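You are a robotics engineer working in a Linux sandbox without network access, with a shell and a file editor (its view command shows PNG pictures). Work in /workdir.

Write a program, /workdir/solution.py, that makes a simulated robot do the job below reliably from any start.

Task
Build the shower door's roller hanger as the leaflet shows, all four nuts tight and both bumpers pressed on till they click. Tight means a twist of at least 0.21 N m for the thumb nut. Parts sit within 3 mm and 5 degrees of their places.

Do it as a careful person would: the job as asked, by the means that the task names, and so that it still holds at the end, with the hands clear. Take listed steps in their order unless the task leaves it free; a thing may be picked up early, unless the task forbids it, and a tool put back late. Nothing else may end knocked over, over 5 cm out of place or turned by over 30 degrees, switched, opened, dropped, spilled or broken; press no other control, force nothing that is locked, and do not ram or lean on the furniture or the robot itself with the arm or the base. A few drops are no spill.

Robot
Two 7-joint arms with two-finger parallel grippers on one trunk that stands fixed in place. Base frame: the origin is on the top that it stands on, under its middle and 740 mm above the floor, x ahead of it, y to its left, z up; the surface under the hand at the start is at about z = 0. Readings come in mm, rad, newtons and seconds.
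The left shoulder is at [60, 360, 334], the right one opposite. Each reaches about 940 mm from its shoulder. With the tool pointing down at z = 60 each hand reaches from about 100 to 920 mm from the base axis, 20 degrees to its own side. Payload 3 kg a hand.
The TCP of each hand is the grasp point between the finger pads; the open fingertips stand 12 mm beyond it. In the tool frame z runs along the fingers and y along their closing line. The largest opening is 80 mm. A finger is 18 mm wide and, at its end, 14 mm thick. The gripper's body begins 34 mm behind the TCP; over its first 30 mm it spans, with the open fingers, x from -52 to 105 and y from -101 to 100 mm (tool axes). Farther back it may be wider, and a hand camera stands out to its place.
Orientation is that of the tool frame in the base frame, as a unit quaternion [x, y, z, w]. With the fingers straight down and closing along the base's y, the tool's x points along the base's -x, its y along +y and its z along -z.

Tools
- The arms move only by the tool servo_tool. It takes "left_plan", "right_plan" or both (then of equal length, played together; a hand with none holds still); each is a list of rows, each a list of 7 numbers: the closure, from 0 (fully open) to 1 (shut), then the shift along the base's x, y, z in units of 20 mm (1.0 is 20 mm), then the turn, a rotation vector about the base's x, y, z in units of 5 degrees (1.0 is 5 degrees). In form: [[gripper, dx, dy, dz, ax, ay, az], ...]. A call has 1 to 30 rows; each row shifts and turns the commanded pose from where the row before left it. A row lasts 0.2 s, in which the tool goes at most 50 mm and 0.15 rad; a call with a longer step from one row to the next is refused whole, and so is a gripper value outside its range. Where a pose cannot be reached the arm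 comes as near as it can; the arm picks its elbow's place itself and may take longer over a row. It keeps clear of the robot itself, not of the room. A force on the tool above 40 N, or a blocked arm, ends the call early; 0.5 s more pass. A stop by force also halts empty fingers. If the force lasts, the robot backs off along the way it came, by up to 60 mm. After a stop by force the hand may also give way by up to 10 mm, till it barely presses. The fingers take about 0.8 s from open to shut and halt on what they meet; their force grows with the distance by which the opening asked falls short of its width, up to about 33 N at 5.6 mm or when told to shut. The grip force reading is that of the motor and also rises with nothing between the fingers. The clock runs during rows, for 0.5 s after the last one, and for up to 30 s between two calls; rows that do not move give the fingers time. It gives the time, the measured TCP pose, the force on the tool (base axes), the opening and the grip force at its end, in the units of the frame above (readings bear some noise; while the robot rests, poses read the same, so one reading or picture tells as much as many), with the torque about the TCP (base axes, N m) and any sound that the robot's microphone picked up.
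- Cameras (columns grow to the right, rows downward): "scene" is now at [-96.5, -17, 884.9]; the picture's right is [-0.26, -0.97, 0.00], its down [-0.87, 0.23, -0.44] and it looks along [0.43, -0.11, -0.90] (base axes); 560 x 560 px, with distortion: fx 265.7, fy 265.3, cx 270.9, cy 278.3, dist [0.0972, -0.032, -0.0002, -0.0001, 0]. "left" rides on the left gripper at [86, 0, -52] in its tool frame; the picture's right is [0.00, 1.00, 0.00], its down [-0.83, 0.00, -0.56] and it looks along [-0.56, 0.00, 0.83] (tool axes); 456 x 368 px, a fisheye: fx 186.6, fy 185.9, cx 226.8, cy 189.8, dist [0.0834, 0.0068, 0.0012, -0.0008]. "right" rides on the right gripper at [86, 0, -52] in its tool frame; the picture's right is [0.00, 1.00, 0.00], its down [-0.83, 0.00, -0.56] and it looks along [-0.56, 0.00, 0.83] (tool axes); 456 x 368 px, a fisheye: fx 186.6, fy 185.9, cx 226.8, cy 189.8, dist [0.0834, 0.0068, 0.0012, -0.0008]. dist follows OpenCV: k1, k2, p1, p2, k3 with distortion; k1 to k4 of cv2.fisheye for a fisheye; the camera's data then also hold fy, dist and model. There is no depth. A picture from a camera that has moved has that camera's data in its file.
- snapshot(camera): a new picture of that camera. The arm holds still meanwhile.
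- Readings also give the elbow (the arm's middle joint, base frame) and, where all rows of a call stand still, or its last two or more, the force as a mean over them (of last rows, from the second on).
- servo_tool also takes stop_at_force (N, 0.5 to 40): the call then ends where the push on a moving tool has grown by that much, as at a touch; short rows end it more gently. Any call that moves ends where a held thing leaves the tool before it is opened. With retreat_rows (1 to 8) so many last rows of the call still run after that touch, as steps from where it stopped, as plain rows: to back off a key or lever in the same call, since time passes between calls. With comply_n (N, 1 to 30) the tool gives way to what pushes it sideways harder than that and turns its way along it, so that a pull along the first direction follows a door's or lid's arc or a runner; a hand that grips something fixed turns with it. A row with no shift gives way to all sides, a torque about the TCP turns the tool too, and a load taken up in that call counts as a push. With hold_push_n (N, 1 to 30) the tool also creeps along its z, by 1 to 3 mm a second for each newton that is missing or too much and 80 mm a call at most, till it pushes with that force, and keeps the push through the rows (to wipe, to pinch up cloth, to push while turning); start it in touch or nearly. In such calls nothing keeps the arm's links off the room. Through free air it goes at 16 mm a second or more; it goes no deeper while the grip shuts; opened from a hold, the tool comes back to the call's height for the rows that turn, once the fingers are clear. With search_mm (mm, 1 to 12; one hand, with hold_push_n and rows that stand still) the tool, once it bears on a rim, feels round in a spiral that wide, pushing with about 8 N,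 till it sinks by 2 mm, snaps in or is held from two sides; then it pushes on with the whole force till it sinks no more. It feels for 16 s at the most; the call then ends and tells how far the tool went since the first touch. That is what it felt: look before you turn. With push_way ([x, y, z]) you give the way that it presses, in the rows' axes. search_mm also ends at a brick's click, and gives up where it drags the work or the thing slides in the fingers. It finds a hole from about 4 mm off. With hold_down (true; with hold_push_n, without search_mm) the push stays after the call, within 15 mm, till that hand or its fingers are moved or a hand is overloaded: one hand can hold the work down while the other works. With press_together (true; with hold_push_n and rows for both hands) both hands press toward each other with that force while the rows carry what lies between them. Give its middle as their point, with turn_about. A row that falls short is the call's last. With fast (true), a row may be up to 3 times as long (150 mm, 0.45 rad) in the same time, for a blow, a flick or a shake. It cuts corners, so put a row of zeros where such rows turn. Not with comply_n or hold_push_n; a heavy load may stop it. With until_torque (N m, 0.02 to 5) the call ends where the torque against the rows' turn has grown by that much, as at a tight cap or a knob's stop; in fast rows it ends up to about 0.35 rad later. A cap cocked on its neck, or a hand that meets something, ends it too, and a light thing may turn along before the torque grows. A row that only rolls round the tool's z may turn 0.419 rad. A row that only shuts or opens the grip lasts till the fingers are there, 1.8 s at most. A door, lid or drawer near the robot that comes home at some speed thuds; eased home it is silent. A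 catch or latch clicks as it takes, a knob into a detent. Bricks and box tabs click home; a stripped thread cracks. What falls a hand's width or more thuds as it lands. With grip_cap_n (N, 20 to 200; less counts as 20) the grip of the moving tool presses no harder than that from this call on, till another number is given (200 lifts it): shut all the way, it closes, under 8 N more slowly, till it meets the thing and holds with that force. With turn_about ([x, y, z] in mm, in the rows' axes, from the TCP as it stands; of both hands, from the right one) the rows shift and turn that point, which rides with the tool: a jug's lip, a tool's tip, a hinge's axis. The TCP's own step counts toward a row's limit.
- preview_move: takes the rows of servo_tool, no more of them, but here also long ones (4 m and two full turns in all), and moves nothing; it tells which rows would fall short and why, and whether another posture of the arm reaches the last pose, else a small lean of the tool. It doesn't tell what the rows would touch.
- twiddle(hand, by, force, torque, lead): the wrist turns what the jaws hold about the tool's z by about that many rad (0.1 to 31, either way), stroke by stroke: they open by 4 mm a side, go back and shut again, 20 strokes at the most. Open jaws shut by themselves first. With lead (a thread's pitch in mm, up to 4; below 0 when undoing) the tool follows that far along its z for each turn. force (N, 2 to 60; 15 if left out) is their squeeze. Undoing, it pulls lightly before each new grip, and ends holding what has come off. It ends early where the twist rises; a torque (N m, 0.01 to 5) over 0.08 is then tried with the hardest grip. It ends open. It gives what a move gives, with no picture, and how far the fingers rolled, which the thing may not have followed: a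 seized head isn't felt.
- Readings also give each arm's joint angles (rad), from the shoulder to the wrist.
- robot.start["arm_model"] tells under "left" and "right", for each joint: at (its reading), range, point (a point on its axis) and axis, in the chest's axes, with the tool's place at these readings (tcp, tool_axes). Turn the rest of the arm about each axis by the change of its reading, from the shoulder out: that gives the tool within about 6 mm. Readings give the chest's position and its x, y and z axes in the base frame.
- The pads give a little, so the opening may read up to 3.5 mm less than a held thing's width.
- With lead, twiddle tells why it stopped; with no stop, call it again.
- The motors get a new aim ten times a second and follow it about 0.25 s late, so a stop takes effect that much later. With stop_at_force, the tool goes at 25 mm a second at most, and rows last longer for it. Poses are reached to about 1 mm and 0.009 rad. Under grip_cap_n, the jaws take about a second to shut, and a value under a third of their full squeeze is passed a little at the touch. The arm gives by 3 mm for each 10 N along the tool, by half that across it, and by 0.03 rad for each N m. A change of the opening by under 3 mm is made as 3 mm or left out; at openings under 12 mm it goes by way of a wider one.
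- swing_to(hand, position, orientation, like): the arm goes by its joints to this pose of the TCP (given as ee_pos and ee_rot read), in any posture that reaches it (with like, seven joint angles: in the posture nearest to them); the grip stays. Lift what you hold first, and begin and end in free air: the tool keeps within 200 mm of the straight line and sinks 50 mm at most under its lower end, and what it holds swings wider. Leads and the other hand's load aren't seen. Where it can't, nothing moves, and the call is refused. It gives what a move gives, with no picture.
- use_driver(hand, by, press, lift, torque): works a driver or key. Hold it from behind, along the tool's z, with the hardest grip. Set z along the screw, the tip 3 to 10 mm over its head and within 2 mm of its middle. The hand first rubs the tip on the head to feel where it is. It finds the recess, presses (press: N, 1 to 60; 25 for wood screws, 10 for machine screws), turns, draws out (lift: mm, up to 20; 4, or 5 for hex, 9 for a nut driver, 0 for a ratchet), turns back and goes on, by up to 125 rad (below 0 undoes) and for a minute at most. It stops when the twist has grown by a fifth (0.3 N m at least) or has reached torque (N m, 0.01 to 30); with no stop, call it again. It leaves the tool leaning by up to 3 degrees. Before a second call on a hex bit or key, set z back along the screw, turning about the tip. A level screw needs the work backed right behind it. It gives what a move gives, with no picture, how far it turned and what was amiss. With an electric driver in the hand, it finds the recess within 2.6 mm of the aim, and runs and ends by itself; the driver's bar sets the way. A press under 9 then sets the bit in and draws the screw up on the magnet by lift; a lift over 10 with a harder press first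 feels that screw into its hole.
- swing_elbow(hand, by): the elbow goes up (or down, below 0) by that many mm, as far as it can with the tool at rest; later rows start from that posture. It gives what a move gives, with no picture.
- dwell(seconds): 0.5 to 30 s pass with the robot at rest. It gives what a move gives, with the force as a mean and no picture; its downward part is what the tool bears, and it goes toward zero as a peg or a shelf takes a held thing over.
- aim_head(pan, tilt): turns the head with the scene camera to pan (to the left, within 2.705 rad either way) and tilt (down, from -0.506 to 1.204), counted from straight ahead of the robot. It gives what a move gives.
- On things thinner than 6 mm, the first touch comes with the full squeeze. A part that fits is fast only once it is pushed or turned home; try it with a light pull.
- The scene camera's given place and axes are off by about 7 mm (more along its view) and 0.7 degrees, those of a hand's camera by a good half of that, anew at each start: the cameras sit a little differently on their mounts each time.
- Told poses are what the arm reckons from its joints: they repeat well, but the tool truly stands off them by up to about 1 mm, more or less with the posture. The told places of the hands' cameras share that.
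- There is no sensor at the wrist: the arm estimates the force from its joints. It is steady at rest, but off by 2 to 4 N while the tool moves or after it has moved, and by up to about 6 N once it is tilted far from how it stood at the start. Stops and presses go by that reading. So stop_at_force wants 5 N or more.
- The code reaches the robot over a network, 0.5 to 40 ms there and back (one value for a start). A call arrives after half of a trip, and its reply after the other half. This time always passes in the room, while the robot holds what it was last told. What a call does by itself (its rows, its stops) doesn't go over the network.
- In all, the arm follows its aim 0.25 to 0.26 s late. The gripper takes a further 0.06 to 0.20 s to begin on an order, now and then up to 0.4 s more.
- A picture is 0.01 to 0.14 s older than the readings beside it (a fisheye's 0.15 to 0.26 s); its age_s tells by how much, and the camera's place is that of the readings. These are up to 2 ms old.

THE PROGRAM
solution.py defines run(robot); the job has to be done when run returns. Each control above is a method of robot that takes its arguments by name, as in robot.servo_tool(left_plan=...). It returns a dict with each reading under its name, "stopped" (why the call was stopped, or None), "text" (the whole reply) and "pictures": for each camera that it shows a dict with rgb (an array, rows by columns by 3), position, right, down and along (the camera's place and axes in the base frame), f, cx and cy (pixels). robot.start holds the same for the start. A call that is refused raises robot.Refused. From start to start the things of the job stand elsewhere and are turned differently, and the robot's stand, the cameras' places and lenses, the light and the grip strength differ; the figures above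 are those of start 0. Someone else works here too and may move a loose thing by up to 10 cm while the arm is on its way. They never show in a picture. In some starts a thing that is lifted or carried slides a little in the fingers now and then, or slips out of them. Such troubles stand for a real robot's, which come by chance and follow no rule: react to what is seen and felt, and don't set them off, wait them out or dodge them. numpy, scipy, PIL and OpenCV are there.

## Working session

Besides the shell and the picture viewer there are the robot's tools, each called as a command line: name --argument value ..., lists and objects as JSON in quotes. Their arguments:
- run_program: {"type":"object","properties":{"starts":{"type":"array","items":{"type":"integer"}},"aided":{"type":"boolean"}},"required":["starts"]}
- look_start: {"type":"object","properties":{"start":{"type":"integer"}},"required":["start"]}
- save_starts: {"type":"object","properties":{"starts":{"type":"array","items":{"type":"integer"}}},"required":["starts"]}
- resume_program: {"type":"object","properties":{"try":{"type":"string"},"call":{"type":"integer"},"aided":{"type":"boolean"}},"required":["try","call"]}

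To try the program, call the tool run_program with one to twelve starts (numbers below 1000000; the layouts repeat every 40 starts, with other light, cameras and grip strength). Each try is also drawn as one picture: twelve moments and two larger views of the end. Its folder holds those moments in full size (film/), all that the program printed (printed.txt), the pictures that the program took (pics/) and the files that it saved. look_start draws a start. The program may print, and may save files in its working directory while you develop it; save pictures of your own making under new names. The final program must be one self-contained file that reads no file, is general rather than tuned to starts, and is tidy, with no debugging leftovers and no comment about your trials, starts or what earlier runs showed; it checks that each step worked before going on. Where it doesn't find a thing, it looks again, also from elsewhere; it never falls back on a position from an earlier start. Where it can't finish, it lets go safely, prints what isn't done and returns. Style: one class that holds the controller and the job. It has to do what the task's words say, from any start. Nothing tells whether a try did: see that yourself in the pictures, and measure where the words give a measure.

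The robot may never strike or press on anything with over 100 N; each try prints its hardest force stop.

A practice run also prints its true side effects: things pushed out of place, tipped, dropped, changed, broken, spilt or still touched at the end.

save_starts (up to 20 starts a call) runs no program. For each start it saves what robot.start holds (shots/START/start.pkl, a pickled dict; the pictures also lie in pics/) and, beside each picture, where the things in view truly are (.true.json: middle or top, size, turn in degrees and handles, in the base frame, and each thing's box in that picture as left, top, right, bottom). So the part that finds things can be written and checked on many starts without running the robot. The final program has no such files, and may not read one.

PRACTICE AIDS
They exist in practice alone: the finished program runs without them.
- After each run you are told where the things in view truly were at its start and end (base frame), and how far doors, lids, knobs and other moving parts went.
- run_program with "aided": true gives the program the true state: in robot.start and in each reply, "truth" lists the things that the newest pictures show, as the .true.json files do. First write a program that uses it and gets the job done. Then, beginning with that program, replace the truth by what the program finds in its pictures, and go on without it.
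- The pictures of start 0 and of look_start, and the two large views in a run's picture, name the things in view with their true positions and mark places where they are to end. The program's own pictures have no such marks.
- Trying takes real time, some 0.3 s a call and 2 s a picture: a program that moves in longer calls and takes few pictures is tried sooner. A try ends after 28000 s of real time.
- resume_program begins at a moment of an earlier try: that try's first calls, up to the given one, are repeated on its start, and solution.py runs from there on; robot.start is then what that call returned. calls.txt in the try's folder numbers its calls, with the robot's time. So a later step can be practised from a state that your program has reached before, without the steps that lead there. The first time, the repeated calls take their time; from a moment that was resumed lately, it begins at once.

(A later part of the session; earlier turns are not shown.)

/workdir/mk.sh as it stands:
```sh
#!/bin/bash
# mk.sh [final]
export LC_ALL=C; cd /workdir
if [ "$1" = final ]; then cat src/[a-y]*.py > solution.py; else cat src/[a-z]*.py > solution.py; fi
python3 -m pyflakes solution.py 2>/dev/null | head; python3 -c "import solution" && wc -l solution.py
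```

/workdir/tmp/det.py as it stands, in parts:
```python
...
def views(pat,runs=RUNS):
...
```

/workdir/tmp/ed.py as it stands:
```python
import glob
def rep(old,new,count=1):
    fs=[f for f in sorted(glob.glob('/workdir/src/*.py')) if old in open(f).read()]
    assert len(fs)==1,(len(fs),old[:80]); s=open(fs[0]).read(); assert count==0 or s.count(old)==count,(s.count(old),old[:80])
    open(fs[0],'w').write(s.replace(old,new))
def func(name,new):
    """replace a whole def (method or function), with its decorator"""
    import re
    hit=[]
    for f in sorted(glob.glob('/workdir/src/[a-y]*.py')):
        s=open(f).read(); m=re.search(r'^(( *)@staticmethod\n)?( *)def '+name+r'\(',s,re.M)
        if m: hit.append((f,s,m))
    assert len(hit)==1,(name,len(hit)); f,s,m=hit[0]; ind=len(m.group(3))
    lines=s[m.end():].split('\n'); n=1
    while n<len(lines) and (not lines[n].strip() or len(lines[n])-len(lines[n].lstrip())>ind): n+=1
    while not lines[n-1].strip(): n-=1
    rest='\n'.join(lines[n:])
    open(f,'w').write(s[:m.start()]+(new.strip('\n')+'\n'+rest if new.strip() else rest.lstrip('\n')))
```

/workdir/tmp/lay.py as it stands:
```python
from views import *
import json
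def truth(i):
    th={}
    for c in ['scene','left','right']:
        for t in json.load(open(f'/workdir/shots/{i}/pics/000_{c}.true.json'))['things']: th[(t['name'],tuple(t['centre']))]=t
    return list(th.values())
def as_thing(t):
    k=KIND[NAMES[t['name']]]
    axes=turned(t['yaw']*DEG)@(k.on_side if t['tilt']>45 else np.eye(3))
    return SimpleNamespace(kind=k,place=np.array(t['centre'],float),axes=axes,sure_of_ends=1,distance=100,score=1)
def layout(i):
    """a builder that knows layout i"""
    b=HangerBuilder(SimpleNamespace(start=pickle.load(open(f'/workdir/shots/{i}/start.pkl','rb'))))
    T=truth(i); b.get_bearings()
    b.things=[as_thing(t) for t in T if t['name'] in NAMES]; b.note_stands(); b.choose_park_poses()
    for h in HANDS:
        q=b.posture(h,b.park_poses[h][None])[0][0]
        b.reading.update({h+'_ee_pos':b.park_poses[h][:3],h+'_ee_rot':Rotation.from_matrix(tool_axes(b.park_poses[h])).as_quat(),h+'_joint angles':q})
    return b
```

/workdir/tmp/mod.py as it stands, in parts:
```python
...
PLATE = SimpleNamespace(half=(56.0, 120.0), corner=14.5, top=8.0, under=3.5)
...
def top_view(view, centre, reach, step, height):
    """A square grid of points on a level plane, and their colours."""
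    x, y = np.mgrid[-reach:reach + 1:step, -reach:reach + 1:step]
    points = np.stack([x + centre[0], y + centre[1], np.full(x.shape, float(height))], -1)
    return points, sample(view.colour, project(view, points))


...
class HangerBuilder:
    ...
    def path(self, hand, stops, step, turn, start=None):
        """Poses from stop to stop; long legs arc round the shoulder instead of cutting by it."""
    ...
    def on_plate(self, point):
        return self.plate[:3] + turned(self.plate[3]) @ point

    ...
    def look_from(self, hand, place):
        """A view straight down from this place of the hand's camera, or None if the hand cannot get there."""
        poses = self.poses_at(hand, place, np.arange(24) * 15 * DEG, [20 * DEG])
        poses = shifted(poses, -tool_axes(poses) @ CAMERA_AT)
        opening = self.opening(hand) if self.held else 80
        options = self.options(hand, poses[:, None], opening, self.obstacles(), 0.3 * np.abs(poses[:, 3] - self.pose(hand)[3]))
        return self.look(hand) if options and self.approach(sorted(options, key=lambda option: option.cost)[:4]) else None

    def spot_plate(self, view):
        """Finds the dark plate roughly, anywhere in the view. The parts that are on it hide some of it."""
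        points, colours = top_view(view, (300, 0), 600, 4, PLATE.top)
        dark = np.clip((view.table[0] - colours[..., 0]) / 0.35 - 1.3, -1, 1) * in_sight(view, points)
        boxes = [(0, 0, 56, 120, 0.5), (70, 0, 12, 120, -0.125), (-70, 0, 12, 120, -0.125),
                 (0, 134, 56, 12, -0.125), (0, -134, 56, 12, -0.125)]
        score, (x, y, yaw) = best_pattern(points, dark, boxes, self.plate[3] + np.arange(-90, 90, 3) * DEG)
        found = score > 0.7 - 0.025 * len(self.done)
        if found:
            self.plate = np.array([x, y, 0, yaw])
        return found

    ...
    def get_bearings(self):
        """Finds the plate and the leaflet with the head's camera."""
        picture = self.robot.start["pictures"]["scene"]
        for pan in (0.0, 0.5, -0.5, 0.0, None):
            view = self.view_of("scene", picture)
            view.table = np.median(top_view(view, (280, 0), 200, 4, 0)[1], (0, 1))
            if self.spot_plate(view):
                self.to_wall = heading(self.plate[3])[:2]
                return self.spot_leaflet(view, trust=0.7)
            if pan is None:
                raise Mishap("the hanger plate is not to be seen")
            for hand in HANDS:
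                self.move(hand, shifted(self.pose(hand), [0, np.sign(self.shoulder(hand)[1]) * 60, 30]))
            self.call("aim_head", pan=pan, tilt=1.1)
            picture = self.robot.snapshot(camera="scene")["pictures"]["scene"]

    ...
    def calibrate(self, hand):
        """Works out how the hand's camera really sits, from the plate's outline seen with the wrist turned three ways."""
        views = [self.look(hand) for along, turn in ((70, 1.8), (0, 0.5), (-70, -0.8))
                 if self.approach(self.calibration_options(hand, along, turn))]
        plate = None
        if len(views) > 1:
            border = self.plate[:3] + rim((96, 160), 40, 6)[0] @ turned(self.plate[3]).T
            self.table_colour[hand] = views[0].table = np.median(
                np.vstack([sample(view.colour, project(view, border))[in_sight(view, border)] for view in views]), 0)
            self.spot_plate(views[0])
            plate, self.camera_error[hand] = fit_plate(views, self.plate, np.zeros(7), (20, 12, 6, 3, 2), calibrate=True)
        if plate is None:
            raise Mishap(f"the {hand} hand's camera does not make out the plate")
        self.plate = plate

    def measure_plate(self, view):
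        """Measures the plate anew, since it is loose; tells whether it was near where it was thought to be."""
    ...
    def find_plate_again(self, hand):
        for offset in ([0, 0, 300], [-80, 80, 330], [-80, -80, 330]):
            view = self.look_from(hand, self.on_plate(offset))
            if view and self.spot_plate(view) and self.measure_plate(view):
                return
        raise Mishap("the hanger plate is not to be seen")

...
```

```bash
cd /workdir && cat src/f0_job.py src/y0_run.py src/z_debug.py
```

```text
    # ------------------------------------------------------------------ the job

    def over_seat(self, seat, pose):
        """The pose, corrected so that the held part is just where it is to sit."""
        goal = self.seated(seat)
        pose = np.array(pose)
        if seat.kind.length:
            pose[3] += wrap(yaw_of(goal) - pose[3], TAU / 2)
        pose[:3] = goal.place - tool_axes(pose) @ self.held.place
        return pose

    def face_seat(self, seat, hands):
        """Brings a hand over the seat and measures the plate from there; returns the option taken and the view."""
        for _ in range(3):
            option = self.approach([option for hand in hands for option in self.seat_options(hand, seat, self.seat_lean)])
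            if option is None:
                raise Mishap(f"the hand does not get to the seat of the {seat.name}")
            view, expected = self.look(option.hand), self.seated(seat).place
            if self.held:
                self.check_hold(view)
            if not self.measure_plate(view):
                self.find_plate_again(option.hand)
            elif np.linalg.norm(self.seated(seat).place - expected) < 8:
                return option, view
        raise Mishap("the hanger plate is not where it was seen")

    def lower(self, seat, pose):
        """Lowers the held part over its stud, feeling round a little if it lands on the stud's end."""
        hand, kind = self.held.hand, seat.kind
        entered = seat.on_end - 2.2 if kind is NUT else 5 if kind is BUMPER else 11
        last = 1.5 if kind.length else 0.5
        for along, aside in PROBES:
            aim = shifted(pose, turned(pose[3]) @ [along, aside, 0])
            self.glide(hand, shifted(aim, UP * (seat.on_end + 4)), step=15)
            self.settle(hand, shifted(aim, UP * (seat.on_end + 4)))
            self.glide(hand, shifted(aim, last * UP), step=3, stop_at_force=11 if kind is BUMPER else 6)
            self.note("lower", seat.name, along, aside, self.pose(hand)[2] - pose[2], seat.on_end)
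            if self.pose(hand)[2] - pose[2] < entered:
                if kind is not NUT and self.pose(hand)[2] - pose[2] > last + 1.5:
                    self.glide(hand, shifted(aim, last * UP), step=1.5, stop_at_force=10)
                return aim
        self.held.doubtful = True
        raise Mishap(f"the {seat.name} does not go on")

    def push(self, hand, pose, force):
        """Pushes down toward this pose till the force has grown by so much; tells whether something clicked."""
        reply = self.glide(hand, shifted(pose, -force / 2.5 * UP), step=1.5, stop_at_force=force)
        self.note("push", force, self.pose(hand)[2] - pose[2], reply.get("heard"))
        return any(sound in reply["text"] for sound in ("snap", "click"))

    def press_home(self, hand, seat, pose):
        """Presses the bumper on in the grip and then, if it has not clicked, with the shut fingertips on its top."""
        if self.push(hand, pose, 25):
            return
        on_top = by_fingertips(np.r_[self.seated(seat).place + UP * BUMPER.height / 2, pose[3:]])
        self.grip(hand, BUMPER.width + 10)
        self.move(hand, shifted(pose, UP * (seat.on_end + 22)), shifted(on_top, UP * (seat.on_end + 6)), step=15)
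        self.grip(hand, 0)
        if not self.push(hand, on_top, 34) and self.pose(hand)[2] - on_top[2] > 1:
            raise Mishap(f"the {seat.name} did not click")

    def turning_range(self, hand, pose, seat):
        """The widest span of yaws, round this pose's, through which the hand can turn over the seat."""
        steps = np.arange(-28, 29)
        poses = pose + np.outer(0.2 * steps, [0, 0, 0, 1, 0])
        costs = self.costs(hand, poses[:, None], NUT.width + 8, self.obstacles(around=self.seated(seat)), daring=5.0)
        blocked = steps[np.isinf(costs) | (np.abs(poses[:, 3] - self.easy_yaw(hand, pose)) > 2.55)]
        low, high = blocked[blocked < 0].max(initial=-29) + 1, blocked[blocked > 0].min(initial=29) - 1
        if high - low < 4:
            raise Mishap(f"there is no room to turn the {seat.name}")
        return pose[3] + 0.2 * low, pose[3] + 0.2 * high

    def roll(self, hand, start, end):
        """Turns the tool about its own axis as from one pose to the other, and returns how far it turned."""
        before = self.pose(hand)[3]
        count = max(1, int(np.ceil(abs(end[3] - start[3]) / 0.4)))
        self.play(hand, self.rows_through(hand, np.linspace(start, end, count + 1)[1:], start))
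        return abs(self.pose(hand)[3] - before)

    def screw_down(self, hand, seat, pose):
        """Turns the nut clockwise in long strokes, following its thread, till it stands the twist that makes it tight."""
        low, high = self.turning_range(hand, pose, seat)
        start, turn = self.pose(hand)[2], 0.0
        due = max(start - pose[2], 0) / PITCH * TAU + 3

        def at(yaw, turn):
            return np.r_[pose[:2], max(start - turn * PITCH / TAU, pose[2]), yaw, pose[4]]

        def wind_to(yaw):
            """Turns the open fingers round the nut, keeping them centred on it."""
            now = self.pose(hand)[3]
            if np.linalg.norm(self.pose(hand)[:3] - at(now, turn)[:3]) > 2:
                self.settle(hand, at(now, turn))
            self.roll(hand, at(now, turn), at(yaw, turn))
            if np.linalg.norm(self.pose(hand)[:3] - at(yaw, turn)[:3]) > 1:
                self.settle(hand, at(yaw, turn))

        while turn < due + 20 and self.opening(hand) > NUT.width - 5:
            yaw = self.pose(hand)[3]
            stroke = min(max(due - turn, 2), max(yaw - low, 0))
            turn += max(self.roll(hand, at(yaw, turn), at(yaw - stroke, turn + stroke)), 0.1)
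            self.note("stroke", stroke, turn, due, self.pose(hand)[:3] - pose[:3], self.reading[hand + "_wrist_force"])
            self.grip(hand, NUT.width + 10)
            if turn > due - 0.2:
                wind_to(np.clip(self.pose(hand)[3], min(low + 1.2, high), max(high - 0.5, low + 0.6)))
                reply = self.call("twiddle", hand=hand, by=0.6, force=60, torque=TIGHT, lead=PITCH)
                self.note("twiddle", reply["stopped"], reply.get("fingers rolled"), reply.get("strokes"), self.pose(hand)[:3] - pose[:3])
                self.set_opening(hand, self.opening(hand))
                if "torque asked" in (reply["stopped"] or ""):
                    return
            wind_to(min(high, low + max(due - turn, 2)))
            self.grip(hand, 0)
        raise Mishap(f"the {seat.name} does not tighten")

    def height_on_stud(self, seat, view):
        """How far above its seat the view shows the part on its stud, or None if it shows no such part there."""
        part = self.seated(seat)
        offsets = np.mgrid[-0.8:0.9:0.8, -0.8:0.9:0.8, -1:seat.on_end + 1:0.5].reshape(3, -1).T
        scores = edge_match(view, seat.kind, part.place + offsets, part.axes) - (0.01 if seat.kind.length else 0.002) * offsets[:, 2]
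        part.place = part.place + offsets[scores.argmax()]
        tint = tinted(colours_at(view, skin(part)), seat.kind).mean()
        self.note("on stud", seat.name, scores.max(), offsets[scores.argmax()], tint)
        return offsets[scores.argmax(), 2] if scores.max() > 0.3 and tint > 0.4 else None

    def fasten(self, seat, pose):
        """Takes the held part, which is on its stud, all the way home, lets go of it and makes sure that it sits there."""
        hand, self.held = self.held.hand, None
        if seat.kind is NUT:
            self.screw_down(hand, seat, pose)
        elif seat.kind is BUMPER:
            self.press_home(hand, seat, pose)
        if 3 < self.opening(hand) < seat.kind.width + 5:
            self.grip(hand, seat.kind.width + 9)
        self.move(hand, shifted(self.pose(hand), UP * (TRAVEL_Z - self.pose(hand)[2])), step=20)
        view = self.look(hand)
        self.measure_plate(view)
        height = self.height_on_stud(seat, view)
        if height is None or height > SEEN_SEATED:
            raise Mishap(f"the {seat.name} is not seen in its seat")

    def resume(self, seat):
        """After a mishap the part may be on its stud already: finishes it if so, and tells whether it was."""
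        for _ in range(2):
            option, view = self.face_seat(seat, self.seat_hands)
            height, part = self.height_on_stud(seat, view), self.seated(seat)
            if height is None:
                continue
            if height > SEEN_SEATED or seat.kind in (NUT, BUMPER):
                pose = self.grip_poses(option.hand, part, option.stops[1, 3:4], [self.seat_lean])[0]
                part.place = part.place + UP * height
                self.seize(option.hand, part, shifted(pose, UP * height))
                if seat.kind not in (NUT, BUMPER):
                    self.glide(option.hand, shifted(pose, UP), step=1.5, stop_at_force=10)
                self.fasten(seat, pose)
            return True
        self.begun = None
        self.lose(seat.kind, self.seated(seat).place)
        return False

    def mount(self, seat):
        self.choose_hands(seat)
        if self.begun is seat and not self.held and self.resume(seat):
            return
        self.take(seat.kind)
        option, _ = self.face_seat(seat, [self.held.hand])
        self.begun = seat
        self.fasten(seat, self.lower(seat, self.over_seat(seat, option.stops[1])))

    def recover(self):
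        """After a mishap: opens the fingers that carry nothing and lifts the hands clear."""
        for hand in HANDS:
            if not (self.held and self.held.hand == hand) and self.opening(hand) < 60:
                self.grip(hand, self.opening(hand) + 10)
            if self.pose(hand)[2] < TRAVEL_Z - 5:
                self.lift(hand)

    def persist(self, step, *arguments):
        """Tries a step, and again after each mishap as long as that seems safe."""
        for hand in HANDS:
            self.visited[hand].clear()
        for attempt in range(10):
            try:
                if attempt:
                    self.recover()
                return step(*arguments)
            except (Mishap, self.robot.Refused) as mishap:
                print(f"Trouble: {mishap}.")
                if self.knocks > 4:
                    break
        raise Mishap("a step failed again and again")

    def withdraw(self):
        """Puts down what a hand still holds and takes both hands out of the way."""
        if self.held:
            hand = self.held.hand
            try:
                self.set_down()
            except Mishap:
                if self.held:
                    self.glide(hand, self.pose(hand) * [1, 1, 0, 1, 1], step=5, stop_at_force=6)
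                    self.release(12)
        self.recover()
        for hand in HANDS:
            self.park(hand)

    def build(self):
        try:
            for hand in HANDS:
                self.move(hand, raised(self.pose(hand), LEAFLET.top + 70))
            self.get_bearings()
            self.choose_park_poses()
            for hand in HANDS:
                self.persist(self.calibrate, hand)
                self.persist(self.survey, hand, self.plate[:3], self.all_found, 260, True)
            self.note_stands()
            for seat in SEATS:
                self.persist(self.mount, seat)
                self.done.append(seat)
            print("The roller hanger is built.")
        except (Mishap, self.robot.Refused) as mishap:
            print(f"Giving up: {mishap}. Not done: " + ", ".join(seat.name for seat in SEATS[len(self.done):]) + ".")
        if self.park_poses:
            try:
                self.withdraw()
            except (Mishap, self.robot.Refused) as mishap:
                print(f"The hands are not out of the way: {mishap}.")

    def note(self, *words):
        pass


def run(robot):
    HangerBuilder(robot).build()


import pickle,time,traceback,sys
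np.set_printoptions(suppress=True,linewidth=200,precision=2)
NAMES={'axle bush':'bush','door roller':'roller','thick washer':'washer','thumb nut':'nut','pane sleeve':'sleeve','end bumper':'bumper','gasket strip':'gasket','clamp bar':'clamp bar'}
CAP=1750
class Spy:
    def __init__(s,robot,log): s.r=robot; s.start=robot.start; s.Refused=robot.Refused; s.log=log; s.n=0; s.prev=0; s.last=None; s.t=0
    def __getattr__(s,name):
        def f(**k):
            s.n+=1
            if s.t>CAP: raise TimeoutError('cap')
            try: r=getattr(s.r,name)(**k)
            except s.Refused as e: s.log('REFUSED',name,str(e)[:200]); raise
            s.t=r.get('t',s.t)
            if name=='preview_move':
                s.prev+=1
                if 'fall short' in r['text']: s.log('  preview',list(k)[0][:5],r['text'][:170].replace('\n',' '))
            elif name=='snapshot': s.last=r
            else:
                if name[:5]=='swing': s.log(name,k['hand'],r[k['hand']+'_elbow'],r['stopped'])
                if r.get('stopped') and not('until_torque' in k or 'stop_at_force' in k and 'as was asked' in r['stopped']): s.log('STOPPED',name,r['stopped'][:100],'t',r['t'],*([r[h+k] for h in HANDS for k in ('_ee_pos','_wrist_force','_elbow')] if name!='twiddle' else []))
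                if 'heard' in r['text']: s.log('SOUND',[l for l in r['text'].split('\n') if 'heard' in l])
            return r
        return f
class Debug(HangerBuilder):
    def __init__(s,robot):
        s.f=open('log.txt','w'); s.k=0; super().__init__(Spy(robot,s.note))
    def note(s,*w):
        print('%.0f #%d'%(s.reading['t'],s.robot.n),*[round(float(x),2) if isinstance(x,(float,np.floating)) else x for x in w],file=s.f,flush=True)
    def look(s,c):
        v=super().look(c); r=s.robot.last; s.k+=1; who=sys._getframe(1).f_code.co_name; v.k=s.k; v.truth=r.get('truth') or []
        flat=lambda t:None if t is None else {k:(x.name if k=='kind' else x) for k,x in vars(t).items()}
        pickle.dump(dict(pictures={c:r['pictures'][c]},truth=v.truth,reading={k:x for k,x in s.reading.items() if k.startswith(c) or k=='t'},err=s.camera_error[c],table=v.table,plate=s.plate,leaflet=s.leaflet,held=flat(s.held),done=len(s.done),who=who,astray=set(s.astray),stands=s.stands,things=[flat(t) for t in s.things]),open('v%03d_%s.pkl'%(s.k,who),'wb'))
        if s.held and v.truth:
            C=s.carried(); T=[t for t in v.truth if NAMES.get(t['name'])==C.kind.name]
            if T: t=min(T,key=lambda t:np.linalg.norm(t['centre']-C.place)); s.note('  v%d'%s.k,who,'in hand: truth-belief (tool)',(t['centre']-C.place)@s.axes(c),'tilt',t['tilt'])
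        return v
    def update_map(s,v):
        t0=time.process_time(); super().update_map(v)
        s.note('  v%d map'%v.k,v.place.round(),' '.join('%s%d'%(k.name[:3],len(s.loose(k))) for k in KINDS),'cpu',time.process_time()-t0)
    def calibrate(s,h): super().calibrate(h); s.note('cal',h,s.camera_error[h],s.plate)
    def seize(s,h,t,p):
        s.note('seize',h,t.kind.name,t.place,'axis',t.axes[:,2],'score',getattr(t,'score',0),'yaw/lean',p[3:]/DEG); super().seize(h,t,p); s.note('  width',s.opening(h),s.held.place)
    def drag(s,h,t,a,b): s.note('drag',h,t.kind.name,a,b); super().drag(h,t,a,b)
    def choose_hands(s,seat): super().choose_hands(seat); (len(s.seat_hands)<2 or s.seat_lean) and s.note('  hands',s.seat_hands,s.seat_lean/DEG)
    def set_down(s): s.note('set_down'); super().set_down()
    def mount(s,seat):
        s.note('=====',seat.name)
        try: super().mount(seat)
        except Mishap as e: s.note('MISHAP',e); raise
def run(robot):
    b=Debug(robot)
    try: b.build()
    except TimeoutError: print('CAP at',SEATS[len(b.done)].name)
    except Exception: print(traceback.format_exc()[-600:]); b.note(traceback.format_exc())
    print('t',b.reading['t'],'calls',b.robot.n,'previews',b.robot.prev,'looks',b.k,'cpu',round(time.process_time()))
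```

```bash
cd /workdir && cat src/a2_vision.py; cat tmp/smoke.py | head -60; ls
```

```text
# ---------------------------------------------------------------------- pictures

def make_view(picture, blockers):
    """A picture made ready for measuring. Blockers are spheres (x, y, z, radius) that hide what is behind them."""
    axes = Rotation.from_matrix(np.column_stack([picture[key] for key in ("right", "down", "along")])).as_matrix()
    log = np.log(cv2.GaussianBlur(np.asarray(picture["rgb"], np.float32), (0, 0), 0.7) + 8)
    colour = log @ np.float32([[1 / 3, 1, 1], [1 / 3, 0, -1], [1 / 3, -1, 0]])
    gx, gy = (cv2.Sobel(colour, cv2.CV_32F, *order) / 8 for order in ((1, 0), (0, 1)))
    strongest = cv2.dilate((gx * gx + gy * gy).sum(-1), np.ones((3, 3), np.uint8))
    edges = np.dstack([(gx * gx - gy * gy).sum(-1), 2 * (gx * gy).sum(-1)]) / (strongest[..., None] + 0.03 ** 2)
    place = np.array(picture["position"], float)
    return SimpleNamespace(told_place=place, told_axes=axes, place=place, axes=axes, blockers=blockers,
                           fisheye=picture.get("model") == "fisheye", dist=np.array(picture.get("dist", np.zeros(5))),
                           focus=np.array([picture["f"], picture.get("fy", picture["f"])]),
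                           middle=np.array([picture["cx"], picture["cy"]]), colour=colour, edges=edges)


def remounted(view, error):
    """The view with its camera shifted (mm) and turned (0.01 rad) in its own axes."""
    return SimpleNamespace(**{**vars(view), "place": view.told_place + view.told_axes @ error[:3],
                              "axes": view.told_axes @ Rotation.from_rotvec(error[3:6] / 100).as_matrix()})


def project(view, points):
    x, y, z = np.moveaxis((np.asarray(points, float) - view.place) @ view.axes, -1, 0)
    k = view.dist
    if view.fisheye:
        radius = np.maximum(np.hypot(x, y), 1e-9)
        angle = np.arctan2(radius, z)
        scale = angle * np.polyval([*k[3::-1], 1], angle ** 2) / radius
        u, v = x * scale, y * scale
    else:
        x, y = x / np.maximum(z, 1), y / np.maximum(z, 1)
        square = x * x + y * y
        scale = np.polyval([k[4], k[1], k[0], 1], np.minimum(square, 2.5))
        u = x * scale + 2 * k[2] * x * y + k[3] * (square + 2 * x * x)
        v = y * scale + 2 * k[3] * x * y + k[2] * (square + 2 * y * y)
    return np.stack([u, v], -1) * view.focus + view.middle


def sample(image, pixels, how=cv2.INTER_LINEAR):
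    count = pixels[..., 0].size
    flat = np.resize(pixels.astype(np.float32), (count // 1000 + 1, 1000, 2))
    return cv2.remap(image, flat, None, how).reshape(-1, image.shape[2])[:count].reshape(*pixels.shape[:-1], -1)


def in_sight(view, points):
    pixels, size = project(view, points), np.array(view.colour.shape[1::-1])
    framed = np.all((pixels > 5) & (pixels < size - 6), -1)
    if view.fisheye:
        framed &= np.linalg.norm(pixels - size / 2, axis=-1) < size[0] / 2 - 12
    rays, centres = points - view.place, view.blockers[:, :3] - view.place
    along = unit(rays) @ centres.T
    struck = (np.sum(centres ** 2, -1) - along ** 2 < view.blockers[:, 3] ** 2) & (along > 0)
    return framed & ~np.any(struck & (along < np.linalg.norm(rays, axis=-1, keepdims=True)), -1)


def contour(kind, places, axes, eye):
    """For each place of such a part: points on its edges, their directions and which of them face the eye."""
    local_eye = (eye - places) @ axes
    to_eye = local_eye[:, None] - kind.points
    facing = (kind.ends * unit(to_eye)[..., 2] > 0.2) | (np.sum(kind.sides * to_eye, -1) > 0)
    aside = unit(np.cross(local_eye, UP))[:, None]
    flanks = aside * kind.flanks[:, :1] + UP * kind.flanks[:, 1:]
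    points = np.concatenate([np.broadcast_to(kind.points, to_eye.shape), flanks], 1)
    tangents = np.vstack([kind.tangents, np.tile(UP, (len(kind.flanks), 1))])
    from_side = np.abs(unit(local_eye)[:, 2:]) < 0.9
    return (places[:, None] + points @ axes.T, tangents @ axes.T,
            np.hstack([facing, np.repeat(from_side, len(kind.flanks), 1)]))


def edge_match(view, kind, places, axes):
    """From 0 to 1: how well the picture's edges follow those of such a part, at each of these places."""
    points, tangents, facing = contour(kind, places, axes, view.place)
    pixels = project(view, points)
    u, v = np.moveaxis(unit(project(view, points + 0.2 * tangents) - pixels), -1, 0)
    agreement = np.sum(sample(view.edges, pixels) * np.stack([v * v - u * u, -2 * u * v], -1), -1)
    return np.sum(agreement * facing, 1) / facing.sum(1)


def plate_outline(plate, eye):
    """The outline of the plate (x, y, z, yaw) as the eye sees it, and its outward normals."""
    points, normals = (rows @ turned(plate[3]).T for rows in rim(PLATE.half, PLATE.corner, 5))
    near = np.sum((eye - points - plate[:3]) * normals, 1) > 0
    return points + plate[:3] + UP * np.where(near, PLATE.under, PLATE.top)[:, None], normals


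def dark_borders(view, points, outward, reach):
    """Near each point: the pixel where it turns from dark to light outward, the border's normal and whether there is one."""
    pixels = project(view, points)
    normals = unit(project(view, points + 0.2 * np.cross(UP, outward)) - pixels)[:, ::-1] * [1, -1]
    normals *= np.sign(np.sum((project(view, points + 0.2 * outward) - pixels) * normals, -1, keepdims=True))
    steps = np.arange(-reach - 0.75, reach + 0.76, 0.25)
    light = sample(view.colour, pixels[:, None] + steps[:, None] * normals[:, None], cv2.INTER_CUBIC)[..., 0]
    light = np.exp(light - light.max(1, keepdims=True))
    rise = light[:, 4:] - light[:, :-4]
    best = rise[:, 1:-1].argmax(1) + 1
    before, peak, after = (rise[np.arange(len(best)), best + step] for step in (-1, 0, 1))
    offset = steps[2:-2][best] + 0.125 * np.clip((after - before) / np.maximum(2 * peak - before - after, 1e-6), -2, 2)
    found = (peak >= np.maximum(np.maximum(before, after), 0.08)) & (light.min(1) < 0.6) & in_sight(view, points)
    return pixels + offset[:, None] * normals, normals, found


def fit_plate(views, plate, error, reaches, calibrate=False):
    """The plate's pose that fits its outline in these views, or None, and the camera's error: its shift, its turn and
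    how far its blur moves a border. The error is fitted too if asked for."""
    first = np.r_[plate[:2], 0, plate[3], error]
    spread = np.r_[50, 50, 0.01 if calibrate else 0.5, 1, [3, 3, 8, 0.7, 0.7, 0.7, 0.5] if calibrate else [1e-3] * 7]

    def outlines(guess):
        mounted = [remounted(view, guess[4:]) for view in views]
        return [(view, *plate_outline(guess[:4], view.place)) for view in mounted]

    def misses(guess):
        return np.concatenate([np.sum((project(view, points) - pixels) * normals, 1)[found] + guess[10]
                               for (view, points, _), (pixels, normals, found) in zip(outlines(guess), borders)])

    best = first
    for reach in reaches:
        borders = [dark_borders(*outline, reach) for outline in outlines(best)]
        best = least_squares(lambda guess: np.r_[misses(guess), 0.5 * (guess - first) / spread], best, f_scale=0.4,
                             loss="cauchy" if reach < 4 else "soft_l1", x_scale=np.minimum(spread, 1)).x
    sides = np.vstack([rim(PLATE.half, PLATE.corner, 5)[1][found] for _, _, found in borders])[np.abs(misses(best)) < 0.7]
    fits = np.sum(np.abs(sides[:, 0]) > 0.7) >= 20 * len(views) and np.sum(np.abs(sides[:, 1]) > 0.7) >= 6 * len(views)
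    return (best[:4], best[4:]) if fits else (None, error)


def top_view(view, centre, reach, step, height):
    """A square grid of points on a level plane, and their colours."""
    x, y = np.mgrid[-reach:reach + 1:step, -reach:reach + 1:step]
    points = np.stack([x + centre[0], y + centre[1], np.full(x.shape, float(height))], -1)
    return points, sample(view.colour, project(view, points))


def best_pattern(points, feature, boxes, yaws):
    """Where weighted boxes (x, y, half sizes, weight) gather the most of a top view's feature: score and (x, y, yaw)."""
    step = points[1, 0, 0] - points[0, 0, 0]
    reach = int(max(np.hypot(abs(box[0]) + box[2], abs(box[1]) + box[3]) for box in boxes) / step) + 1
    grid = np.moveaxis(np.mgrid[-reach:reach + 1, -reach:reach + 1], 0, -1) * step
    best = (-np.inf, None)
    for yaw in yaws:
        local = grid @ turned(yaw)[:2, :2]
        covers = [np.clip((box[2:4] - np.abs(local - box[:2])) / step + 0.5, 0, 1).prod(-1) for box in boxes]
        kernel = sum(box[4] * cover / cover.sum() for box, cover in zip(boxes, covers))
        scores = cv2.filter2D(feature.astype(np.float32), -1, kernel, borderType=cv2.BORDER_CONSTANT)
        if scores.max() > best[0]:
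            best = (scores.max(), np.r_[points.reshape(-1, 3)[scores.argmax(), :2], yaw])
    return best


def home_in(view, kind, place, axes, slides, span, spin=UP, angles=(0.0,)):
    """Slides a part (by up to span, along the given directions) and turns it till its edges match the picture best."""
    step = 1.3 * np.linalg.norm(place - view.place) / view.focus[0]
    count, angles = int(np.ceil(span / step)), np.array(angles)
    angle_step = np.ptp(angles) / max(len(angles) - 1, 1)
    for _ in range(4):
        places = place + np.indices([2 * count + 1] * len(slides)).reshape(len(slides), -1).T @ slides * step
        places -= count * step * np.sum(slides, 0)
        turns = Rotation.from_rotvec(angles[:, None] * spin).as_matrix() @ axes
        scores = np.array([edge_match(view, kind, places, turn) for turn in turns])
        best_turn, best_place = np.unravel_index(scores.argmax(), scores.shape)
        place, axes = places[best_place], turns[best_turn]
        step, count, angle_step = step / 2.5, 2, angle_step / 2.5
        angles = np.unique(np.arange(-2, 3) * angle_step)
    return SimpleNamespace(kind=kind, place=place, axes=axes, score=scores.max())


def tinted(colours, kind):
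    return np.all((colours > kind.tint[0]) & (colours < kind.tint[1]), -1)


def bare(colours):
    """Which of these colours are the table's own, lit or in shadow."""
    return np.all(np.abs(colours - [-0.15, 0.04, 0.01]) < [0.5, 0.11, 0.05], -1)


def colours_at(view, points):
    return sample(view.colour, project(view, points)) - view.table


def skin(thing):
    """Points on the part's upper side."""
    kind = thing.kind
    if kind.length:
        return thing.place + rim((60, 10), 0, 10)[0] @ thing.axes.T + UP * kind.height / 2
    if standing(thing):
        return thing.place + circle((kind.width / 2 + kind.hole) / 2)[0] + UP * kind.height / 2
    return thing.place + np.outer(np.linspace(-0.3, 0.3, 5), thing.axes[:, 2] * kind.height) + UP * kind.width / 2


def hole_depth(view, thing):
    """How much darker the hole in the end that faces the camera is than its border, and how squarely that end faces."""
    kind = thing.kind
    facing = thing.axes[:, 2] @ unit(view.place - thing.place)
    holes = thing.place + np.array([[x, 0, np.sign(facing) * kind.height / 2] for x in kind.holes_at]) @ thing.axes.T
    middle, border = (colours_at(view, holes[:, None] + circle(radius)[0] @ thing.axes.T)[..., 0]
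                      for radius in (kind.hole / 3, kind.hole + 2.5))
    return np.max(np.median(border, 1) - np.median(middle, 1)), facing


def blobs(view, kind, centre, reach, height):
    """Places (x, y, yaw) on this level where a patch of the part's colour and size stands out."""
    points, colours = top_view(view, centre, int(reach + kind.length / 2) // 2 * 2 + 30, 2, height)
    like = tinted(colours - view.table, kind).astype(np.float32)
    if kind.length:
        boxes = [(0, 0, 70, 16, 1.0), (0, 23, 70, 5, -0.35), (0, -23, 70, 5, -0.35), (77, 0, 5, 16, -0.15), (-77, 0, 5, 16, -0.15)]
        score, place = best_pattern(points[::2, ::2], like[::2, ::2], boxes, np.arange(0, 180, 4) * DEG)
        return [place] if score > 0.5 else []
    distance = 2 * np.hypot(*np.mgrid[-22:23, -22:23])
    inner, outer = distance < kind.radius, np.abs(distance - kind.radius - 10) < 4
    scores = cv2.filter2D(like, -1, inner / inner.sum() - outer / outer.sum())
    scores = cv2.GaussianBlur(scores, (0, 0), 1.2)
    peaks = (scores > 0.3) & (scores == cv2.dilate(scores, np.ones((9, 9), np.uint8)))
    return [np.r_[point[:2], 0] for point in points[peaks]]


from lay import *
import sys
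for i in map(int,sys.argv[1:]):
    b=layout(i); print('== layout',i,'plate',b.plate, 'yaw',b.plate[3]/DEG)
    for seat in SEATS:
        t0=time.process_time()
        try: b.choose_hands(seat)
        except Mishap as e: print('  ',seat.name,e); continue
        t1=time.process_time()
        things=b.loose(seat.kind)
        opt=None
        for n,plan in enumerate(b.plans_to_take(things)):
            if plan: opt=min(plan,key=lambda o:o.cost); break
        t2=time.process_time()
        if opt is None: print('  ',seat.name,'NO PLAN',[t.place for t in things]); b.done.append(seat); continue
        r=next(b.routes(opt.hand,opt.stops[0],opt.opening),None)
        print('  %-28s'%seat.name,b.seat_hands,round(b.seat_lean/DEG),'plan',n,opt.hand,opt.thing.place,(opt.stops[1,3:]/DEG).round(),'cost %.1f'%opt.cost,'route',None if r is None else len(r),'cpu %.1f %.1f %.1f'%(t1-t0,t2-t1,time.process_time()-t2))
        b.things=[t for t in b.things if t is not opt.thing]
        if n>3 and opt.opening:
            th=opt.thing; ax=tool_axes(opt.stops[1]); axes=ax.T@th.axes
            b.held=SimpleNamespace(kind=th.kind,hand=opt.hand,place=(th.place-opt.stops[1,:3])@ax*[1,0,1],least=0,doubtful=False,axes=tipped(np.arctan2(axes[0,2],axes[2,2])) if across(th,opt.stops[1]) else axes)
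            x,y=np.mgrid[120:500:40,-400:401:40]; b.bare_spots=set(zip(x.ravel()*1.,y.ravel()*1.,0.*x.ravel()))
            b.reading[opt.hand+'_gripper_width']=th.kind.width
            t3=time.process_time(); o=b.handy_resting_options(); 
            if o:
                k=min(o,key=lambda o:o.cost); print('        rest',len(o),k.thing.place,'upright',upright(k.thing),(k.stops[1,3:]/DEG).round(),'cost %.1f cpu %.1f'%(k.cost,time.process_time()-t3))
            else: print('        NO REST')
            b.held=None
        b.done.append(seat)
base.py
cam.py
ex1.py
ex2.py
ex3.py
ex4.py
ex5.py
ex6.py
mk.sh
pics
runs
shots
solution.py
src
start0
tmp
```

```bash
cd /workdir && python3 - <<'E'
import sys; sys.path.insert(0,'tmp')
from ed import *
rep('''    def spot_plate(self, view):
        """Finds the dark plate roughly, anywhere in the view. The parts that are on it hide some of it."""
        points, colours = top_view(view, (300, 0), 600, 4, PLATE.top)''','''    def spot_plate(self, view, centre, reach):
        """Finds the dark plate roughly, anywhere round this centre. The parts that are on it hide some of it."""
        points, colours = top_view(view, centre, reach, 4, PLATE.top)''')
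rep('''            if self.spot_plate(view):
                self.to_wall''','''            if self.spot_plate(view, (300, 0), 600):
                self.to_wall''')
rep('''            self.spot_plate(views[0])''','''            self.spot_plate(views[0], self.plate, 300)''')
rep('''        for offset in ([0, 0, 300], [-80, 80, 330], [-80, -80, 330]):
            view = self.look_from(hand, self.on_plate(offset))
            if view and self.spot_plate(view) and self.measure_plate(view):
                return
''','''        last_known = self.plate
        for offset in ([0, 0, 300], [-80, 80, 330], [-80, -80, 330]):
            view = self.look_from(hand, self.on_plate(offset))
            if view and self.spot_plate(view, last_known, 280) and self.measure_plate(view):
                return
            self.plate = last_known
''')
E
sed -i 's/r=next(b.routes(opt.hand,opt.stops\[0\],opt.opening),None)/r=next(b.routes(opt.hand,opt.stops[0],opt.opening,False),None)/' tmp/smoke.py
sed -i 's/^CAP=1750/CAP=2400/' src/z_debug.py
./mk.sh; cd tmp && timeout 500 python3 smoke.py 4 22
```

```text
1679 solution.py
== layout 4 plate [284.  48.   0.   0.] yaw 0.0
  left bush (axle stud)        ['left', 'right'] 0 plan 3 left [403. 114.  10.] [-25.   0.] cost 1.2 route 3 cpu 0.0 0.0 0.0
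   right bush (axle stud) NO PLAN []
  left roller (axle stud)      ['left', 'right'] 0 plan 3 right [225. 243.   8.] [99.  0.] cost 3.3 route 5 cpu 0.0 0.1 0.1
  right roller (axle stud)     ['left', 'right'] 0 plan 4 right [ 14. 144.   8.] [191. -25.] cost 7.1 route 3 cpu 0.0 0.3 0.0
        rest 6 [ 480.   -400.      8.44] upright True [ 60. -24.] cost 2.4 cpu 0.6
  left washer (axle stud)      ['left', 'right'] 0 plan 3 right [317. 323.  21.] [100.   0.] cost 3.4 route 5 cpu 0.0 0.1 0.1
  right washer (axle stud)     ['left', 'right'] 0 plan 3 right [351. 372.  21.] [70.  0.] cost 4.8 route 5 cpu 0.0 0.0 0.1
  left nut (axle stud)         ['left', 'right'] 0 plan 3 right [ 493. -203.    6.] [76.  0.] cost 1.2 route 3 cpu 0.0 0.1 0.0
  right nut (axle stud)        ['left', 'right'] 0 plan 3 left [ 194. -116.    6.] [-114.    0.] cost 1.3 route 3 cpu 0.0 0.1 0.0
  gasket (clamp studs)         ['left', 'right'] 0 plan 3 left [ 337. -242.   14.] [-80.   0.] cost 1.3 route 5 cpu 0.0 0.0 0.1
  left sleeve (clamp studs)    ['left', 'right'] 0 plan 3 left [363. 438.   5.] [28.  0.] cost 3.7 route 3 cpu 0.0 0.1 0.0
  right sleeve (clamp studs)   ['left', 'right'] 0 plan 4 left [289. 432.   5.] [15. 42.] cost 2.7 route 3 cpu 0.0 0.3 0.0
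        rest 6 [ 240. -160.    5.] upright True [ 0. 42.] cost 2.6 cpu 0.6
  clamp bar (clamp studs)      ['left', 'right'] 0 plan 3 left [ 406. -230.   15.] [-80.   0.] cost 1.3 route 5 cpu 0.0 0.0 0.1
  left nut (clamp studs)       ['left', 'right'] 0 plan 3 right [164.  78.   6.] [81.  0.] cost 2.8 route 3 cpu 0.0 0.1 0.0
  right nut (clamp studs)      ['left', 'right'] 0 plan 4 left [106. -73.   6.] [-222.  -25.] cost 3.0 route 5 cpu 0.0 0.2 0.1
        rest 6 [ 240.   -160.      6.24] upright True [-180.  -24.] cost 3.1 cpu 0.6
  left bumper                  ['right'] 0 plan 4 left [ 325. -101.    9.] [-76.  42.] cost 2.1 route 5 cpu 0.0 0.1 0.1
        rest 6 [ 360.  -120.    13.3] upright True [-210.  -32.] cost 6.5 cpu 0.4
  right bumper                 ['left', 'right'] 0 plan 4 left [160.  19.   9.] [-49.  42.] cost 4.3 route 3 cpu 0.0 0.0 0.0
        rest 6 [ 240.  -160.    13.3] upright True [-150.  -32.] cost 5.2 cpu 0.6
== layout 22 plate [196.    16.     0.    -0.79] yaw -45.0
  left bush (axle stud)        ['left', 'right'] 0 plan 3 right [182. 165.  10.] [84.  0.] cost 0.8 route 3 cpu 0.0 0.1 0.0
  right bush (axle stud)       ['left', 'right'] 0 plan 3 left [612. 268.  10.] [26.  0.] cost 1.1 route 3 cpu 0.0 0.0 0.0
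  left roller (axle stud)      ['left', 'right'] 0 plan 3 right [323. 138.   8.] [73.  0.] cost 0.8 route 3 cpu 0.0 0.1 0.0
  right roller (axle stud)     ['left', 'right'] 0 plan 3 right [505. 149.   8.] [67.  0.] cost 0.8 route 3 cpu 0.0 0.0 0.0
  left washer (axle stud)      ['left', 'right'] 0 plan 3 left [438.  52.  21.] [-52.   0.] cost 2.0 route 3 cpu 0.0 0.1 0.0
  right washer (axle stud)     ['left', 'right'] 0 plan 3 left [402.   4.  21.] [-37.   0.] cost 1.9 route 3 cpu 0.0 0.0 0.0
  left nut (axle stud)         ['left', 'right'] 0 plan 3 right [288. -76.   6.] [-24.   0.] cost 2.8 route 3 cpu 0.0 0.1 0.0
  right nut (axle stud)        ['left', 'right'] 0 plan 3 left [-112.   60.    6.] [-30.   0.] cost 6.2 route None cpu 0.0 0.1 0.3
  gasket (clamp studs)         ['left', 'right'] 0 plan 3 left [  98. -182.   14.] [-130.    0.] cost 4.3 route 3 cpu 0.0 0.0 0.0
  left sleeve (clamp studs)    ['left', 'right'] 0 plan 3 left [454. 331.   5.] [80.  0.] cost 1.8 route 3 cpu 0.0 0.1 0.0
  right sleeve (clamp studs)   ['left', 'right'] 0 plan 4 right [271. 365.   5.] [129. -25.] cost 1.8 route 3 cpu 0.0 0.3 0.0
        rest 6 [360.   160.     5.16] upright True [ 90. -24.] cost 1.9 cpu 0.6
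  clamp bar (clamp studs)      ['left', 'right'] 0 plan 3 left [ 152. -227.   15.] [-130.    0.] cost 6.9 route None cpu 0.0 0.0 0.3
  left nut (clamp studs)       ['left', 'right'] 0 plan 4 right [-12. -95.   6.] [213.  42.] cost 8.7 route None cpu 0.0 0.5 0.2
        rest 6 [360. 160.   6.] upright True [60. 42.] cost 1.9 cpu 0.6
  right nut (clamp studs)      ['right'] 0 plan 4 right [   6. -188.    6.] [47. 42.] cost 9.4 route 3 cpu 0.0 0.2 0.0
        rest 6 [360. 120.   6.] upright True [60. 42.] cost 1.9 cpu 0.5
  left bumper                  ['right'] 0 plan 5 left [ 11. 142.   9.] [-314.  -25.] cost 15.0 route None cpu 0.0 2.8 0.2
        rest 6 [360.   160.    13.21] upright True [60. 50.] cost 2.9 cpu 0.5
  right bumper                 ['right'] -12 plan 5 left [  29. -141.    9.] [ 1. 30.] cost 28.3 route 3 cpu 0.0 1.3 0.0
        rest 6 [360.   120.     9.01] upright False [-30.  10.] cost 33.4 cpu 0.4
```

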